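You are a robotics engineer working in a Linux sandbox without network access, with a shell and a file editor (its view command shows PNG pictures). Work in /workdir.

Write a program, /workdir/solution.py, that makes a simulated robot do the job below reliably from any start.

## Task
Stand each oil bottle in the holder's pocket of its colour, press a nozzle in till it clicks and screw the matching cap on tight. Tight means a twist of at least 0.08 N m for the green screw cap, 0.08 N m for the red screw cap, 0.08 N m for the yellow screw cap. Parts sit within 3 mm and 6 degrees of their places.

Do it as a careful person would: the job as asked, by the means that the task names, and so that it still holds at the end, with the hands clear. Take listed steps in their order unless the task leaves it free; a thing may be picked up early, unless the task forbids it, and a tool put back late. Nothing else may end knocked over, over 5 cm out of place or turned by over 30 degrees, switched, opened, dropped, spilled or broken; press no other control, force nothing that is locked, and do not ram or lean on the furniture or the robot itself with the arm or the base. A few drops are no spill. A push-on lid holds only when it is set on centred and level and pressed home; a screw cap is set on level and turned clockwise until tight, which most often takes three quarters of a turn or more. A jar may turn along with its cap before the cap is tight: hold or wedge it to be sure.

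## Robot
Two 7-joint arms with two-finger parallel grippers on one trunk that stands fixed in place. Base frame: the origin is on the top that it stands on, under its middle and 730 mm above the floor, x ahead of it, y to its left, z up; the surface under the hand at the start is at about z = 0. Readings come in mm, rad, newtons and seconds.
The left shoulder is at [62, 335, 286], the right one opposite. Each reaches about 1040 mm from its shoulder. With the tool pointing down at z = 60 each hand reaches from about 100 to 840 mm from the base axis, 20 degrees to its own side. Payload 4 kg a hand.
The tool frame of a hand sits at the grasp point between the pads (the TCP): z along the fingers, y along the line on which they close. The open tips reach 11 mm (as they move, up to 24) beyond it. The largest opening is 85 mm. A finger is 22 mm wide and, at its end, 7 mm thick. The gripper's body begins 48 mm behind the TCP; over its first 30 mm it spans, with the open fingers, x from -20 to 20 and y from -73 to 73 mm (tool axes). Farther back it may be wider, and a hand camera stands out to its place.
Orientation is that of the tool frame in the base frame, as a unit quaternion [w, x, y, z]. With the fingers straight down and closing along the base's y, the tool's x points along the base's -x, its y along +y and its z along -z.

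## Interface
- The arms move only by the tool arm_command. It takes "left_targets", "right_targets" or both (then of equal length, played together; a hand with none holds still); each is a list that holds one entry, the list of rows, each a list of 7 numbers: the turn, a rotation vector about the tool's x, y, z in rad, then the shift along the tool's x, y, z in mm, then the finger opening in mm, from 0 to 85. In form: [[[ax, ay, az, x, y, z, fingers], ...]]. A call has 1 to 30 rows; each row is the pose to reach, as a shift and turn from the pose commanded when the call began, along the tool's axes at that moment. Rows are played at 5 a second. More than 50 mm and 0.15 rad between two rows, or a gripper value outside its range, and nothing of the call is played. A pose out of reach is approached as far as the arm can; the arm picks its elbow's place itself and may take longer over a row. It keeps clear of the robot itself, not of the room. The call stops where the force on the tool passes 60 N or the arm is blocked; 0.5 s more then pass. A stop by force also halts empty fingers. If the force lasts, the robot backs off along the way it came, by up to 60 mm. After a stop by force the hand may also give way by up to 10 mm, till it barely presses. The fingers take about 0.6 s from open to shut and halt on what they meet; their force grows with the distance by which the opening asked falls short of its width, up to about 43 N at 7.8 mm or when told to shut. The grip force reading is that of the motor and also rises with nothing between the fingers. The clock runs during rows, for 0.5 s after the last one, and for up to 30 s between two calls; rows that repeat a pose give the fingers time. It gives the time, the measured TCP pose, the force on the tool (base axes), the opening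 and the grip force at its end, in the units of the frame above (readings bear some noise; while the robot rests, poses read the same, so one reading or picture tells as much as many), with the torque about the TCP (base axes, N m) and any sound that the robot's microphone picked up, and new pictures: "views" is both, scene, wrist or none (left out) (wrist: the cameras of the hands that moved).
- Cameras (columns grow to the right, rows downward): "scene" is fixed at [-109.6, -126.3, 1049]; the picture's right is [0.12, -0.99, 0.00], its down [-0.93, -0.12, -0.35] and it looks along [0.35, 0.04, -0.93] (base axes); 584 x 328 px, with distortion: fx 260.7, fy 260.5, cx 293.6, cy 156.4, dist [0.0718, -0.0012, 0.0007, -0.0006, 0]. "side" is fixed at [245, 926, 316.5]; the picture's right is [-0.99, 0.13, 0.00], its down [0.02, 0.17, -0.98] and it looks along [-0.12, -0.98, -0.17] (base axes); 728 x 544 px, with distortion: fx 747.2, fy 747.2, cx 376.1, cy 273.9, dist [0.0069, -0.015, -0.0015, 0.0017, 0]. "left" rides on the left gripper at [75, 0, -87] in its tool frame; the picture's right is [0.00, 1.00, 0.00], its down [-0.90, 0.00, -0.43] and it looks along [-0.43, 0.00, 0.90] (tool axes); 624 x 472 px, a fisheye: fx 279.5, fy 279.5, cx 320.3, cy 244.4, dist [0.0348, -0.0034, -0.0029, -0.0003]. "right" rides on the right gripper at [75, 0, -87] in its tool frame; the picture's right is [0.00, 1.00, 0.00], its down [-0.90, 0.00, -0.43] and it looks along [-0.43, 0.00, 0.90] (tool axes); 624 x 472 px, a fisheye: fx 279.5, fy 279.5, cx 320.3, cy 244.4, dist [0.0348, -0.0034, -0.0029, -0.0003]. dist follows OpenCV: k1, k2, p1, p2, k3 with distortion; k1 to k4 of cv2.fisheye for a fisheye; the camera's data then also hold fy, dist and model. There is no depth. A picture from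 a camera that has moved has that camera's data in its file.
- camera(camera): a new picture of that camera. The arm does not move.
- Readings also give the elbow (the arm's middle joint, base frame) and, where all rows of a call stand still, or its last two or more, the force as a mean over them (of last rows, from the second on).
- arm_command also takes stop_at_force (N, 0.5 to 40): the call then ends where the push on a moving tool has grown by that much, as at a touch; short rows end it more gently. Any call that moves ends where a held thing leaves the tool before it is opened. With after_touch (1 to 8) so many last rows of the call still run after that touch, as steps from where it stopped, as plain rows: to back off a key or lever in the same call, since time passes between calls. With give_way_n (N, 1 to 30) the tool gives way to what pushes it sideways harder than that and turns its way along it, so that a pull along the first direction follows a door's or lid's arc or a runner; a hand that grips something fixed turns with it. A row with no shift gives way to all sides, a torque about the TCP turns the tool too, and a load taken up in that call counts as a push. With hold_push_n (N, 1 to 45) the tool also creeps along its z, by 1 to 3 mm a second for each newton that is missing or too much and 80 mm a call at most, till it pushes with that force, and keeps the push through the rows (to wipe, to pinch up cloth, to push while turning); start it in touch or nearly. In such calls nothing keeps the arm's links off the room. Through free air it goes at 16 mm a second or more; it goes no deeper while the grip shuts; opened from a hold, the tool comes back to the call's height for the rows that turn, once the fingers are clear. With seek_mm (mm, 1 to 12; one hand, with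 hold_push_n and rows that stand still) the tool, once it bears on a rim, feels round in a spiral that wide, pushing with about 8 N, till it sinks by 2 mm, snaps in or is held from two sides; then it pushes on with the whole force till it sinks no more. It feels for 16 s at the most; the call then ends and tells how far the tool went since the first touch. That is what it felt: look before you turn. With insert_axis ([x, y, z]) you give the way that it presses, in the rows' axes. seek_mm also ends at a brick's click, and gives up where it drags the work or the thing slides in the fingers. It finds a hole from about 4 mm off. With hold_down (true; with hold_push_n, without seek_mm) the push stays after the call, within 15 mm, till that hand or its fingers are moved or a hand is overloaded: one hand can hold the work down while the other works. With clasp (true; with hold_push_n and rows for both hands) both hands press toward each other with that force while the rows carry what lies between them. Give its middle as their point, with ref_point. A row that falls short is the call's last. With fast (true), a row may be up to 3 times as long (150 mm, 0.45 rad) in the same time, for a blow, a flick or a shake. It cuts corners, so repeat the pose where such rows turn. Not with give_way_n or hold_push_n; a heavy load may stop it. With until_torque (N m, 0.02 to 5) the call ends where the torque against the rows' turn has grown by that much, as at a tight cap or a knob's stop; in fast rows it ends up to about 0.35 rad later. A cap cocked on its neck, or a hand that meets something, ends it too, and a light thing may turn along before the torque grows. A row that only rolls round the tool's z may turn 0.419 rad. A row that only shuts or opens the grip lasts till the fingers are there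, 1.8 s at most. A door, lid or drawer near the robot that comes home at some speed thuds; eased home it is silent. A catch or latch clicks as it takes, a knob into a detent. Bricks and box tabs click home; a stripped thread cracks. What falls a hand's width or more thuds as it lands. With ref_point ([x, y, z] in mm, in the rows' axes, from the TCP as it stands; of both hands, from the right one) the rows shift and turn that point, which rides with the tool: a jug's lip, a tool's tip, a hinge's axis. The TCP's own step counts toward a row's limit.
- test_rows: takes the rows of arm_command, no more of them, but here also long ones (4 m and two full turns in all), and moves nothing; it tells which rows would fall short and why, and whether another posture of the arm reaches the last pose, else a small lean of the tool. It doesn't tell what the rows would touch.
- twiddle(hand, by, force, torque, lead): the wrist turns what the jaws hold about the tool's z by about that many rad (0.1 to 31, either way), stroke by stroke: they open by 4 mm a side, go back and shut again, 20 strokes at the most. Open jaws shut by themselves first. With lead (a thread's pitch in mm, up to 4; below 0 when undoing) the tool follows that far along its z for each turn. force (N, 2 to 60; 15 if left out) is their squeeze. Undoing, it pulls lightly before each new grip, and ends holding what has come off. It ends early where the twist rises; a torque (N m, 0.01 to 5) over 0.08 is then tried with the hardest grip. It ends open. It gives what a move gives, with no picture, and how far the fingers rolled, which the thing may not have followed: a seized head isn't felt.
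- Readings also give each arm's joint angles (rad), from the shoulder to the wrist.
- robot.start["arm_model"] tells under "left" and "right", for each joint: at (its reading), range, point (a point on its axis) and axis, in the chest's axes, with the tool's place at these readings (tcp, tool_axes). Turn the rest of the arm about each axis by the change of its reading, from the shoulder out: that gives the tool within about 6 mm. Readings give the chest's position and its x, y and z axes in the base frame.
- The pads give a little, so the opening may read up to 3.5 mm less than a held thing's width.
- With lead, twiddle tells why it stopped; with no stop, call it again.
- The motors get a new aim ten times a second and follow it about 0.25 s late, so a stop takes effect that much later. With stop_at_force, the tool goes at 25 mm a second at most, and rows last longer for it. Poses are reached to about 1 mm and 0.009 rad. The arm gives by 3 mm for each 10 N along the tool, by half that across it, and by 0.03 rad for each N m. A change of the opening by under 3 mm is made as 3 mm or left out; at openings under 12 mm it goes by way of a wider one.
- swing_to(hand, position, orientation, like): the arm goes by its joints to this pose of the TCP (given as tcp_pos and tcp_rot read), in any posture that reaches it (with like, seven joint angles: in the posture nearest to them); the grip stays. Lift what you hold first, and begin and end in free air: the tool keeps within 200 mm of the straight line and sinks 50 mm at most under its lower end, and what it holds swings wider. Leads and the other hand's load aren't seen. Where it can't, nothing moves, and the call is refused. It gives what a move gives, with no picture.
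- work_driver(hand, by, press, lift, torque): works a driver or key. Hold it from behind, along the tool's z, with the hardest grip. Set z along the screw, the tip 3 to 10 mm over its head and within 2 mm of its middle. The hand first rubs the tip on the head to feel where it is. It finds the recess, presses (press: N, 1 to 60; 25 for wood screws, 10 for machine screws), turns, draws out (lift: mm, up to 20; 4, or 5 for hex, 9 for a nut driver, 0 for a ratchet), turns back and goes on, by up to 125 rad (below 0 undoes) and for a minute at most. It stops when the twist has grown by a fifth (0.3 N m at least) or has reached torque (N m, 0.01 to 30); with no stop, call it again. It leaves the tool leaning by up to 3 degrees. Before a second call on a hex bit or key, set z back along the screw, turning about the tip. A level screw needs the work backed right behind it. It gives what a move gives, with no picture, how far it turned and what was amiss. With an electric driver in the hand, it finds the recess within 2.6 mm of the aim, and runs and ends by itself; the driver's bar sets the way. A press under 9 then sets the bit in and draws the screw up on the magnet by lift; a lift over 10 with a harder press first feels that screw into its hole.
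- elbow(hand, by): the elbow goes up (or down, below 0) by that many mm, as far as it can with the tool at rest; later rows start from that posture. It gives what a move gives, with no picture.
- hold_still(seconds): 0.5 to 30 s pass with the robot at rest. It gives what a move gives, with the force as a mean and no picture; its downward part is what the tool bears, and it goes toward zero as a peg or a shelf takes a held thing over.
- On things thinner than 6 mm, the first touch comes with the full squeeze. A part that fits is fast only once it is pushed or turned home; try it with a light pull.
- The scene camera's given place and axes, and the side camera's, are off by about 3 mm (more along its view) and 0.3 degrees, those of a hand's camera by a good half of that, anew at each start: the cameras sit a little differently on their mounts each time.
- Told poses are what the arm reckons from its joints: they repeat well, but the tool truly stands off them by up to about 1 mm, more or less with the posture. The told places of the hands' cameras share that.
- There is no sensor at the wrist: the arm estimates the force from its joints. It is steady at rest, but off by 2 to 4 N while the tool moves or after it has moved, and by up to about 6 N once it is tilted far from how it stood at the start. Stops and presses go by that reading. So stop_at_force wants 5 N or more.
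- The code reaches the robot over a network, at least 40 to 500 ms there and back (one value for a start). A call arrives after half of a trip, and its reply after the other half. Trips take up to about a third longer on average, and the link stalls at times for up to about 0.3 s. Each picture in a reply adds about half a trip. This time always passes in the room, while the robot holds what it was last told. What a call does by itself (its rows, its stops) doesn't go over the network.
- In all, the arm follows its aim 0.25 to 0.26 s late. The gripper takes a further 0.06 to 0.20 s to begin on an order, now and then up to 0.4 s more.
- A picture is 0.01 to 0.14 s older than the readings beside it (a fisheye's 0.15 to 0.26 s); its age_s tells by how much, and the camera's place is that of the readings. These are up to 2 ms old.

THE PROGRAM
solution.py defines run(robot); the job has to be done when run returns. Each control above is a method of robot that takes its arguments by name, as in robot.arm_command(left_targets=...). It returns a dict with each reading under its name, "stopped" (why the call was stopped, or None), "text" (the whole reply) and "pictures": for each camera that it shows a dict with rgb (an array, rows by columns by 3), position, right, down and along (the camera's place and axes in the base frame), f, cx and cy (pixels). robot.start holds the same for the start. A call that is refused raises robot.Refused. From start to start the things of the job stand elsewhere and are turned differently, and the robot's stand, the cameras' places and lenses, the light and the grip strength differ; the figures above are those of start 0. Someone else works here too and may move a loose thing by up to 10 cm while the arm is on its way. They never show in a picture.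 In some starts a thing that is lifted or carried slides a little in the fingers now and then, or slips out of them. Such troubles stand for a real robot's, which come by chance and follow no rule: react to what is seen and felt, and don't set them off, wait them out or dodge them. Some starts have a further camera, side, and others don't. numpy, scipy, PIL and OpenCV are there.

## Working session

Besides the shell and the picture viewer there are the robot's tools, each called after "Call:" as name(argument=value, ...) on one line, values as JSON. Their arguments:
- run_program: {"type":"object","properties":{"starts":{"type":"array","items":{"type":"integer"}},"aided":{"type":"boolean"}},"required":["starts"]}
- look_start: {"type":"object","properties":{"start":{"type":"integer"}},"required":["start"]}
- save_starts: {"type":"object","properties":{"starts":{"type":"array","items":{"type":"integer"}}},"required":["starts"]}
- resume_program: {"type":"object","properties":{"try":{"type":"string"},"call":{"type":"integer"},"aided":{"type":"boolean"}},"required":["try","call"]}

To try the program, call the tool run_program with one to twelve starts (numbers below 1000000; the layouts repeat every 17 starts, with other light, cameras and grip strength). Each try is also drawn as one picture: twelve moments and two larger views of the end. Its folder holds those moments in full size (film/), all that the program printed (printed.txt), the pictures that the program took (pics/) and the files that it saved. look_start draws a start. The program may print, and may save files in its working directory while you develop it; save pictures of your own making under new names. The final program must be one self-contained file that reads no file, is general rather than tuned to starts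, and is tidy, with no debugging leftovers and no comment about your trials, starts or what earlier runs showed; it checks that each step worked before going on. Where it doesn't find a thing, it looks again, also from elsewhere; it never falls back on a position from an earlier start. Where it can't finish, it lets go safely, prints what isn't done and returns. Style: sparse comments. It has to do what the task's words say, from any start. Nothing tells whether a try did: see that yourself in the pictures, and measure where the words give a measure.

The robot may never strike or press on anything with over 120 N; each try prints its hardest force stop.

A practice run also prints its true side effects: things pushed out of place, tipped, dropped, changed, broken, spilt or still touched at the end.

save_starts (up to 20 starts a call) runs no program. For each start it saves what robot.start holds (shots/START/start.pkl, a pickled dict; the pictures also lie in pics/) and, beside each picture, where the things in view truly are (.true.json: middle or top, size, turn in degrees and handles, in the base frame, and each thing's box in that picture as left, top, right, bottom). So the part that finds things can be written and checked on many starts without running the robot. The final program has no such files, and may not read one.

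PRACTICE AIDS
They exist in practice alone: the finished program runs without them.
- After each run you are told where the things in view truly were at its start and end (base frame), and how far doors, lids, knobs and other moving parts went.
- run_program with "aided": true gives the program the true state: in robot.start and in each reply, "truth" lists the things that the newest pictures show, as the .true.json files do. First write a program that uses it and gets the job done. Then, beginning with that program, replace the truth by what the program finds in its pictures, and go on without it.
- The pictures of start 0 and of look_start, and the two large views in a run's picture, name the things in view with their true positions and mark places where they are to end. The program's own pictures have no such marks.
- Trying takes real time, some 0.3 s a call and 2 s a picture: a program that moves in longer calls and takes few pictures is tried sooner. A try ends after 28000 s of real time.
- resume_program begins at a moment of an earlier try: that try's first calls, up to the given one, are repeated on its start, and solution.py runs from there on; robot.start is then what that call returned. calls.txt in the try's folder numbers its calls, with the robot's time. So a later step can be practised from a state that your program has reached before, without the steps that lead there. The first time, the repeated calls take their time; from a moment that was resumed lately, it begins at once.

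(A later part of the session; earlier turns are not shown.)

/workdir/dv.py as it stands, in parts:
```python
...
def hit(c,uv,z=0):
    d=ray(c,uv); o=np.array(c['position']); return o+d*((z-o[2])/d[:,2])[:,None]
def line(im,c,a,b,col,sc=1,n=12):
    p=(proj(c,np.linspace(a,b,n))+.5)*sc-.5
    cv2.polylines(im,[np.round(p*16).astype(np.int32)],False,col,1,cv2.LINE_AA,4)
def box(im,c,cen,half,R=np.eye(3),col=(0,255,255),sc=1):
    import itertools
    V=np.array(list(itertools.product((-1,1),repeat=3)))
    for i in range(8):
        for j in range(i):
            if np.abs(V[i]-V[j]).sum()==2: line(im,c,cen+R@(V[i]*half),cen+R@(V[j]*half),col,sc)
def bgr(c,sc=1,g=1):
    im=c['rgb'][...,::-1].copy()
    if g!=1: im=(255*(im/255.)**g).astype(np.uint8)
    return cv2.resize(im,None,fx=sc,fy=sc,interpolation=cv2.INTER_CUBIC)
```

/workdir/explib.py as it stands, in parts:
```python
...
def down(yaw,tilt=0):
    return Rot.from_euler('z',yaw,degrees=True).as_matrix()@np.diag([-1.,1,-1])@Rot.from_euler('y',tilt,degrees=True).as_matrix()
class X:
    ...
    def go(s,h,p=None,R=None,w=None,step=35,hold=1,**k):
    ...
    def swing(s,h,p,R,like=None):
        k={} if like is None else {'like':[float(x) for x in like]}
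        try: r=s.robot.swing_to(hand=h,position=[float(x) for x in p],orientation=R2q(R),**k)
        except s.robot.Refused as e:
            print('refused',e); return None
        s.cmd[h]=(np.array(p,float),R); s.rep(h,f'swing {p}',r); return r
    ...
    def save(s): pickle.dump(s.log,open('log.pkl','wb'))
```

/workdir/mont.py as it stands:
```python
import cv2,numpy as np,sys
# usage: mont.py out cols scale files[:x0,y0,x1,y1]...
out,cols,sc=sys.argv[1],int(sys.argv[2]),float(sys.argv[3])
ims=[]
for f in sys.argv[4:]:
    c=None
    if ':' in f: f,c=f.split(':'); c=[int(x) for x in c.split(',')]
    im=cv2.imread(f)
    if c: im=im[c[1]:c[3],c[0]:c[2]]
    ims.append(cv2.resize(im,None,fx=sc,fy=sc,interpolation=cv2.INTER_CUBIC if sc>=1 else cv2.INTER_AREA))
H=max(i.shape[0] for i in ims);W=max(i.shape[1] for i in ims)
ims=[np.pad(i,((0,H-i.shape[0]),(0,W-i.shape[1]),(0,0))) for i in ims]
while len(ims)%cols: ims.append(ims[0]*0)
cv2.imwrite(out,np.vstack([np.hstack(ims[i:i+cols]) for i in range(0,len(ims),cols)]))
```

View /workdir/v/a.png

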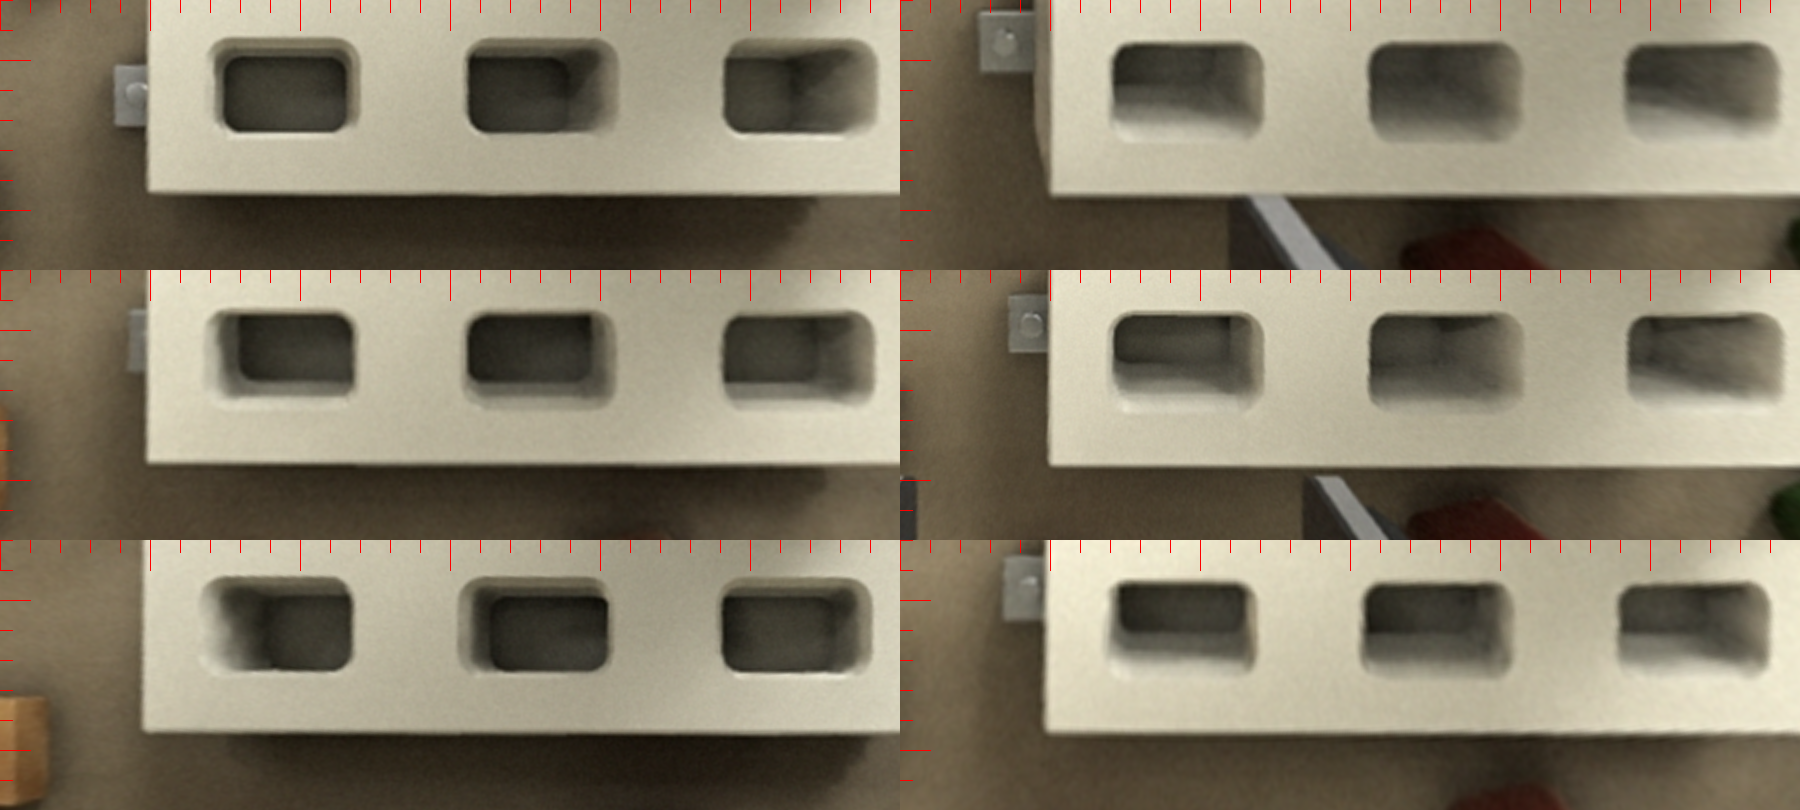

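```bash
cd /workdir; cat > /tmp/g.py <<'E'
import sys; sys.path.insert(0,'/workdir')
from dv import *
import glob
def truth(s):
    th={}
    for f in glob.glob(f'shots/{s}/pics/*.true.json'):
        for t in json.load(open(f))['things']: th[t['name']]=t
    return th
Rz=lambda a:Rot.from_euler('z',a,degrees=True).as_matrix()
out=[]
for s,cam in ((6,'side'),(8,'side'),(12,'side'),(13,'side'),(2,'side'),(9,'side')):
    st=pickle.load(open(f'shots/{s}/start.pkl','rb')); c=st['pictures'][cam]; im=bgr(c,1,.8); th=truth(s)
    box(im,c,np.array([0,0,20]),np.array([45,45,20]))
    box(im,c,np.array([-8,0,88]),np.array([78,24,9]))
    line(im,c,[0,0,95],[-160,0,600],(0,0,255))
    for y in (-330,330): box(im,c,np.array([60,y,100]),np.array([46,46,100]))
    sd=np.array(th['nozzle stand']['centre']); 
    box(im,c,sd*[1,1,0]+[-45,265,21],np.array([34,130,21]),col=(255,0,255))
    box(im,c,sd*[1,1,0]+[45,-315,100],np.array([180,140,100]),Rz(-83),col=(255,0,255))
    t=th['leaflet']; R=Rz(t['yaw']); p=np.array(t['centre'])*[1,1,0]
    Q=[p+R@v for v in ([-210,-96,2],[210,-96,2],[210,96,265],[-210,96,265])]
    for i in range(4): line(im,c,Q[i],Q[i-1],(0,255,0))
    box(im,c,p+[0,0,1],np.array([210,96,1]),R,(255,255,0))
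    out.append(im)
cv2.imwrite('v/a.png',np.vstack([np.hstack(out[i:i+3]) for i in (0,3)]))
E
python3 /tmp/g.py;  python3 mont.py v/a.png 1 0.9 v/a.png
```

```text
(no output)
```

View /workdir/v/a.png

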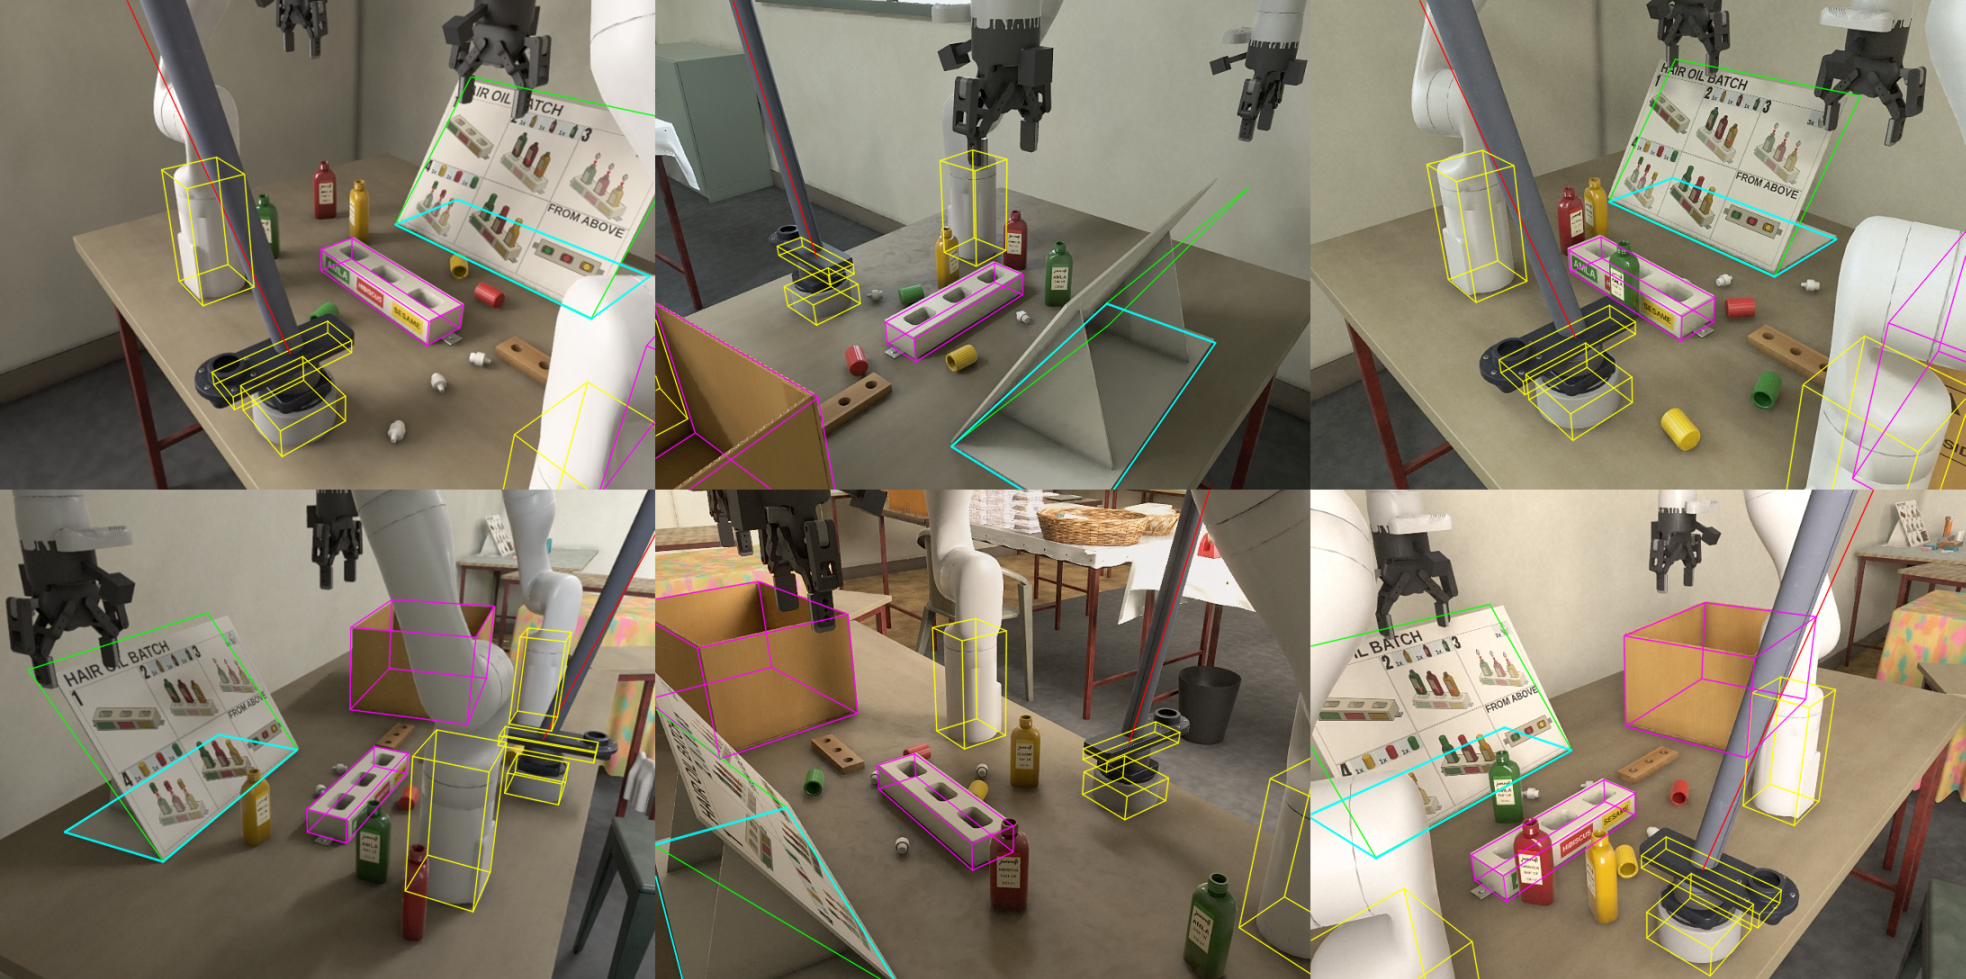

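```bash
cd /workdir; cat > /tmp/g.py <<'E'
import sys; sys.path.insert(0,'/workdir')
from dv import *
c=pickle.load(open('shots/0/start.pkl','rb'))['pictures']['scene']
print('holder (210,30)')
print('walls',hit(c,np.array([[245,135],[190,300],[770,195],[870,205]])/1.5,-730).round())
print('table',hit(c,np.array([[257,102],[757,143],[815,455],[182,290]])/1.5,0).round())
c=pickle.load(open('shots/14/start.pkl','rb'))['pictures']['scene']
print('walls',hit(c,np.array([[280,560-492],[20,980-492],[850,692-492]])/1.5,-730).round())
c=pickle.load(open('shots/1/start.pkl','rb'))['pictures']['scene']
print('start1 holder (420,-40): walls',hit(c,np.array([[0,270],[250,110]])/1.5,-730).round(),'table',hit(c,np.array([[275,115],[578,490]])/1.5,0).round())
E
python3 /tmp/g.py
cat explib.py > solution.py; cat >> solution.py <<'E'
def run(robot):
    x=X(robot); h='left'
    x.go('right',[450,-400,420],down(0))
    x.go(h,[300,100,400],down(0))
    def probe(tag,pts,R,w=30):
        p0,R0=x.cmd[h]; rw=[]
        a=Rot.from_matrix(R0.T@R).as_rotvec()
        for p in pts: rw.append([float(v) for v in (*a,*(R0.T@(np.array(p)-p0)),w)])
        t=robot.test_rows(**{h+'_targets':[rw]}); print(tag,pts[-1],t['text'][-190:])
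    for yaw in (0,90,180,-90):
        x.swing(h,[250,50,300],down(yaw),like=[0.6,0.1,0,1.8,0,1.3,{0:2.5,90:.9,180:-.6,-90:-2.2}[yaw]])
        for z in (30,200):
            for w in (30,85):
                probe(f'yaw {yaw} w {w} from +x',[[250,0,z],[0,0,z]],down(yaw),w)
        probe(f'yaw {yaw} from +y',[[250,150,30],[20,130,30],[20,0,30]],down(yaw))
        probe(f'yaw {yaw} from -y',[[250,-150,30],[30,-150,30],[30,0,30]],down(yaw))
        probe(f'yaw {yaw} other column',[[250,-150,30],[60,-170,30],[60,-330,30]],down(yaw))
        probe(f'yaw {yaw} other column +x',[[250,-330,30],[60,-330,30]],down(yaw))
    x.swing(h,[350,330,300],down(0,30),like=[0,0.3,0,1.6,0,1.7,2.5])
    probe('own column',[[300,330,60],[60,330,60]],down(0,30))
    x.swing(h,[350,330,300],down(180,-30),like=[0,0.3,0,1.6,0,1.7,-.5])
    probe('own column',[[300,330,60],[60,330,60]],down(180,-30))
    probe('own column',[[300,330,60],[60,330,60]],down(180,-45))
    x.save()
E
```

```text
holder (210,30)
walls [[  989.  1048.  -730.]
 [  113.  1024.  -730.]
 [  963. -1597.  -730.]
 [  958. -2011.  -730.]]
table [[ 664.  564.    0.]
 [ 697. -983.    0.]
 [-131. -970.    0.]
 [  45.  582.    0.]]
walls [[  980.  1116.  -730.]
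 [ -964.  1192.  -730.]
 [ 1070. -1591.  -730.]]
start1 holder (420,-40): walls [[ -630. -1469.  -730.]
 [ -654.  -411.  -730.]] table [[ -62. -378.    0.]
 [1002. -363.   -0.]]
```

Call:
run_program(starts=[3], aided=true)

```text
start 3: the program ran to its end; ended at 59 s after 43 calls; force stops 0; side effects: none; picture: runs/005_start3/film.png
truly, at the start (base frame, mm): amla oil bottle middle [231.0, 206.0, 59.0], turned 132.0 degrees; hibiscus oil bottle middle [317.0, 247.0, 59.0], turned 99.0 degrees; sesame oil bottle middle [171.0, 84.0, 59.0], turned -20.0 degrees; white nozzle middle [370.0, -275.0, 9.0], turned -118.0 degrees; green screw cap middle [353.0, -179.0, 14.0], turned -34.0 degrees; white nozzle middle [336.0, -1.0, 9.0], turned -109.0 degrees; red screw cap middle [198.0, -102.0, 14.0], turned -158.0 degrees; white nozzle middle [154.0, -248.0, 9.0], turned 148.0 degrees; yellow screw cap middle [74.0, -122.0, 14.0], turned -37.0 degrees; leaflet middle [549.0, -22.0, 133.0], turned -94.0 degrees; nozzle stand middle [305.0, -285.0, 7.0], turned -90.0 degrees
truly, at the end (base frame, mm): amla oil bottle middle [231.0, 206.0, 59.0], turned 132.0 degrees; hibiscus oil bottle middle [317.0, 247.0, 59.0], turned 99.0 degrees; sesame oil bottle middle [171.0, 84.0, 59.0], turned -20.0 degrees; white nozzle middle [370.0, -275.0, 9.0], turned -118.0 degrees; green screw cap middle [353.0, -179.0, 14.0], turned -34.0 degrees; white nozzle middle [336.0, -1.0, 9.0], turned -109.0 degrees; red screw cap middle [198.0, -102.0, 14.0], turned -158.0 degrees; white nozzle middle [154.0, -248.0, 9.0], turned 148.0 degrees; yellow screw cap middle [74.0, -122.0, 14.0], turned -37.0 degrees; spare carton middle [350.0, -600.0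, 100.0], turned -83.0 degrees
2.562] None 29.0 
yaw -90 w 30 from +x [0, 0, 30] left hand would fall short: row 2 (row 2: the arm would meet the robot's body; short by 111.0 mm and 0.0 rad; no clear posture reaches the last pose from here)
yaw -90 w 85 from +x [0, 0, 30] left hand would fall short: row 2 (row 2: the arm would meet the robot's body; short by 111.0 mm and 0.0 rad; no clear posture reaches the last pose from here)
yaw -90 w 30 from +x [0, 0, 200] left hand would fall short: row 2 (row 2: the arm would meet the robot's body; short by 59.0 mm and 0.0 rad; no clear posture reaches the last pose from here)
yaw -90 w 85 from +x [0, 0, 200] left hand would fall short: row 2 (row 2: the arm would meet the robot's body; short by 59.0 mm and 0.0 rad; no clear posture reaches the last pose from here)
yaw -90 from +y [20, 0, 30] left hand would fall short: row 2, 3 (row 2: joint 4, 7 at its end (1 is at the shoulder); short by 185.0 mm and 0.0 rad; no clear posture reaches the last pose from here)
yaw -90 from -y [30, 0, 30] left hand would fall short: row 3 (row 3: the arm would meet the robot's body; short by 90.0 mm and 0.0 rad; no clear posture reaches the last pose from here)
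yaw -90 other column [60, -330, 30] left hand would fall short: row 3 (row 3: the arm would meet the robot's body; short by 105.0 mm and 0.0 rad; no clear posture reaches the last pose from here)
yaw -90 other column +x [60, -330, 30] left hand would fall short: row 2 (row 2: the arm would meet the robot's body; short by 134.0 mm and 0.0 rad; no clear posture reaches the last pose from here)
7 swing [350, 330, 300] -> [349.8, 329.6, 299.7] dR [-0.1 -0.2  0. ] F [-1.3, -0.2, 1.7] T [0.07, -0.54, 0.22] w 85.2 0.0 q [-0.248, 0.389, -0.351, 1.557, 0.073, 1.737, 3.019] None 47.8 
own column [60, 330, 60] left hand would fall short: row 2 (row 2: the arm would meet the robot's body; short by 93.0 mm and 0.0 rad; no clear posture reaches the last pose from here)
8 swing [350, 330, 300] -> [349.7, 330.1, 299.6] dR [-0.2  0.1 -0.2] F [-1.6, -0.1, -0.7] T [0.0, -0.15, 0.4] w 85.2 0.1 q [-0.199, 0.386, -0.281, 1.557, 0.059, 1.738, -0.091] None 58.0 
own column [60, 330, 60] left hand would fall short: row 2 (row 2: joint 4 at its end (1 is at the shoulder); short by 81.0 mm and 0.0 rad; no clear posture reaches the last pose from here)
own column [60, 330, 60] left hand would fall short: row 2 (row 2: the arm would meet the robot's body; short by 57.0 mm and 0.0 rad; no clear posture reaches the last pose from here)
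```

```bash
cd /workdir; sed -e 's/left hand would fall short//; s/ F \[.* q / q /' runs/005*/printed.txt | cut -c1-210
```

```text
1 go right [ 450 -400  420]  -> [450.3, -400.4, 420.0] dR [ 0.   0.  -0.1] q [-0.901, 0.367, -1.119, 1.246, 0.332, 1.721, 3.0] None 2.5 
2 go left [300 100 400]  -> [298.8, 100.3, 399.8] dR [ 0.  -0.1  0. ] q [0.25, 0.063, -0.55, 1.506, 0.035, 1.581, 2.344] None 4.4 
3 swing [250, 50, 300] -> [249.7, 50.4, 299.8] dR [0. 0. 0.] q [0.817, 0.098, -0.171, 1.784, 0.017, 1.262, 2.15] None 7.0 
yaw 0 w 30 from +x [0, 0, 30] : row 2 (row 2: the arm would meet the robot's body; short by 108.0 mm and 0.0 rad; no clear posture reaches the last pose from here)
yaw 0 w 85 from +x [0, 0, 30] : row 2 (row 2: the arm would meet the robot's body; short by 108.0 mm and 0.0 rad; no clear posture reaches the last pose from here)
yaw 0 w 30 from +x [0, 0, 200] e arm would meet the robot's body; short by 65.0 mm and 0.0 rad; no clear posture reaches the last pose from here; it does with the tool turned by [-0.524, 0.0, 0.0] rad about the
yaw 0 w 85 from +x [0, 0, 200] e arm would meet the robot's body; short by 65.0 mm and 0.0 rad; no clear posture reaches the last pose from here; it does with the tool turned by [-0.524, 0.0, 0.0] rad about the
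yaw 0 from +y [20, 0, 30] : row 2, 3 (row 2: joint 4 at its end (1 is at the shoulder); short by 171.0 mm and 0.0 rad; no clear posture reaches the last pose from here)
yaw 0 from -y [30, 0, 30] : row 3 (row 3: the arm would meet the robot's body; short by 106.0 mm and 0.0 rad; no clear posture reaches the last pose from here)
yaw 0 other column [60, -330, 30] : row 3 (row 3: the arm would meet the robot's body; short by 126.0 mm and 0.0 rad; no clear posture reaches the last pose from here)
yaw 0 other column +x [60, -330, 30] : row 2 (row 2: the arm would meet the robot's body; short by 156.0 mm and 0.0 rad; no clear posture reaches the last pose from here)
4 swing [250, 50, 300] -> [250.1, 50.4, 299.8] dR [-0.2  0.  -0.2] q [0.881, 0.094, -0.096, 1.785, 0.009, 1.26, 0.595] None 14.3 
yaw 90 w 30 from +x [0, 0, 30] : row 2 (row 2: the arm would meet the robot's body; short by 111.0 mm and 0.0 rad; no clear posture reaches the last pose from here)
yaw 90 w 85 from +x [0, 0, 30] : row 2 (row 2: the arm would meet the robot's body; short by 111.0 mm and 0.0 rad; no clear posture reaches the last pose from here)
yaw 90 w 30 from +x [0, 0, 200] : row 2 (row 2: the arm would meet the robot's body; short by 59.0 mm and 0.0 rad; no clear posture reaches the last pose from here)
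yaw 90 w 85 from +x [0, 0, 200] : row 2 (row 2: the arm would meet the robot's body; short by 59.0 mm and 0.0 rad; no clear posture reaches the last pose from here)
yaw 90 from +y [20, 0, 30] : row 2, 3 (row 2: joint 4 at its end (1 is at the shoulder); short by 171.0 mm and 0.0 rad; no clear posture reaches the last pose from here)
yaw 90 from -y [30, 0, 30] : row 3 (row 3: the arm would meet the robot's body; short by 64.0 mm and 0.0 rad; no clear posture reaches the last pose from here)
yaw 90 other column [60, -330, 30] : row 3 (row 3: the arm would meet the robot's body; short by 149.0 mm and 0.0 rad; no clear posture reaches the last pose from here)
yaw 90 other column +x [60, -330, 30] : row 2 (row 2: the arm would meet the robot's body; short by 134.0 mm and 0.0 rad; no clear posture reaches the last pose from here)
5 swing [250, 50, 300] -> [249.6, 50.3, 300.2] dR [-0.1  0.1 -0.2] q [0.948, 0.091, -0.023, 1.787, -0.002, 1.262, -0.967] None 21.6 
yaw 180 w 30 from +x [0, 0, 30] : row 2 (row 2: the arm would meet the robot's body; short by 70.0 mm and 0.0 rad; no clear posture reaches the last pose from here)
yaw 180 w 85 from +x [0, 0, 30] : row 2 (row 2: the arm would meet the robot's body; short by 70.0 mm and 0.0 rad; no clear posture reaches the last pose from here)
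yaw 180 w 30 from +x [0, 0, 200] he arm would meet the robot's body; short by 27.0 mm and 0.0 rad; no clear posture reaches the last pose from here; it does with the tool turned by [0.524, 0.0, 0.0] rad about t
yaw 180 w 85 from +x [0, 0, 200] he arm would meet the robot's body; short by 27.0 mm and 0.0 rad; no clear posture reaches the last pose from here; it does with the tool turned by [0.524, 0.0, 0.0] rad about t
yaw 180 from +y [20, 0, 30] : row 2, 3 (row 2: joint 4 at its end (1 is at the shoulder); short by 171.0 mm and 0.0 rad; no clear posture reaches the last pose from here)
yaw 180 from -y [30, 0, 30] : row 3 (row 3: the arm would meet the robot's body; short by 106.0 mm and 0.0 rad; no clear posture reaches the last pose from here)
yaw 180 other column [60, -330, 30] : row 3 (row 3: the arm would meet the robot's body; short by 126.0 mm and 0.0 rad; no clear posture reaches the last pose from here)
yaw 180 other column +x [60, -330, 30] : row 2 (row 2: the arm would meet the other arm; short by 113.0 mm and 0.0 rad; no clear posture reaches the last pose from here)
6 swing [250, 50, 300] -> [249.8, 50.3, 300.1] dR [ 0.  0. -0.] q [0.817, 0.098, -0.169, 1.782, 0.017, 1.262, -2.562] None 29.0 
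yaw -90 w 30 from +x [0, 0, 30] : row 2 (row 2: the arm would meet the robot's body; short by 111.0 mm and 0.0 rad; no clear posture reaches the last pose from here)
yaw -90 w 85 from +x [0, 0, 30] : row 2 (row 2: the arm would meet the robot's body; short by 111.0 mm and 0.0 rad; no clear posture reaches the last pose from here)
yaw -90 w 30 from +x [0, 0, 200] : row 2 (row 2: the arm would meet the robot's body; short by 59.0 mm and 0.0 rad; no clear posture reaches the last pose from here)
yaw -90 w 85 from +x [0, 0, 200] : row 2 (row 2: the arm would meet the robot's body; short by 59.0 mm and 0.0 rad; no clear posture reaches the last pose from here)
yaw -90 from +y [20, 0, 30] : row 2, 3 (row 2: joint 4, 7 at its end (1 is at the shoulder); short by 185.0 mm and 0.0 rad; no clear posture reaches the last pose from here)
yaw -90 from -y [30, 0, 30] : row 3 (row 3: the arm would meet the robot's body; short by 90.0 mm and 0.0 rad; no clear posture reaches the last pose from here)
yaw -90 other column [60, -330, 30] : row 3 (row 3: the arm would meet the robot's body; short by 105.0 mm and 0.0 rad; no clear posture reaches the last pose from here)
yaw -90 other column +x [60, -330, 30] : row 2 (row 2: the arm would meet the robot's body; short by 134.0 mm and 0.0 rad; no clear posture reaches the last pose from here)
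7 swing [350, 330, 300] -> [349.8, 329.6, 299.7] dR [-0.1 -0.2  0. ] q [-0.248, 0.389, -0.351, 1.557, 0.073, 1.737, 3.019] None 47.8 
own column [60, 330, 60] : row 2 (row 2: the arm would meet the robot's body; short by 93.0 mm and 0.0 rad; no clear posture reaches the last pose from here)
8 swing [350, 330, 300] -> [349.7, 330.1, 299.6] dR [-0.2  0.1 -0.2] q [-0.199, 0.386, -0.281, 1.557, 0.059, 1.738, -0.091] None 58.0 
own column [60, 330, 60] : row 2 (row 2: joint 4 at its end (1 is at the shoulder); short by 81.0 mm and 0.0 rad; no clear posture reaches the last pose from here)
own column [60, 330, 60] : row 2 (row 2: the arm would meet the robot's body; short by 57.0 mm and 0.0 rad; no clear posture reaches the last pose from here)
```

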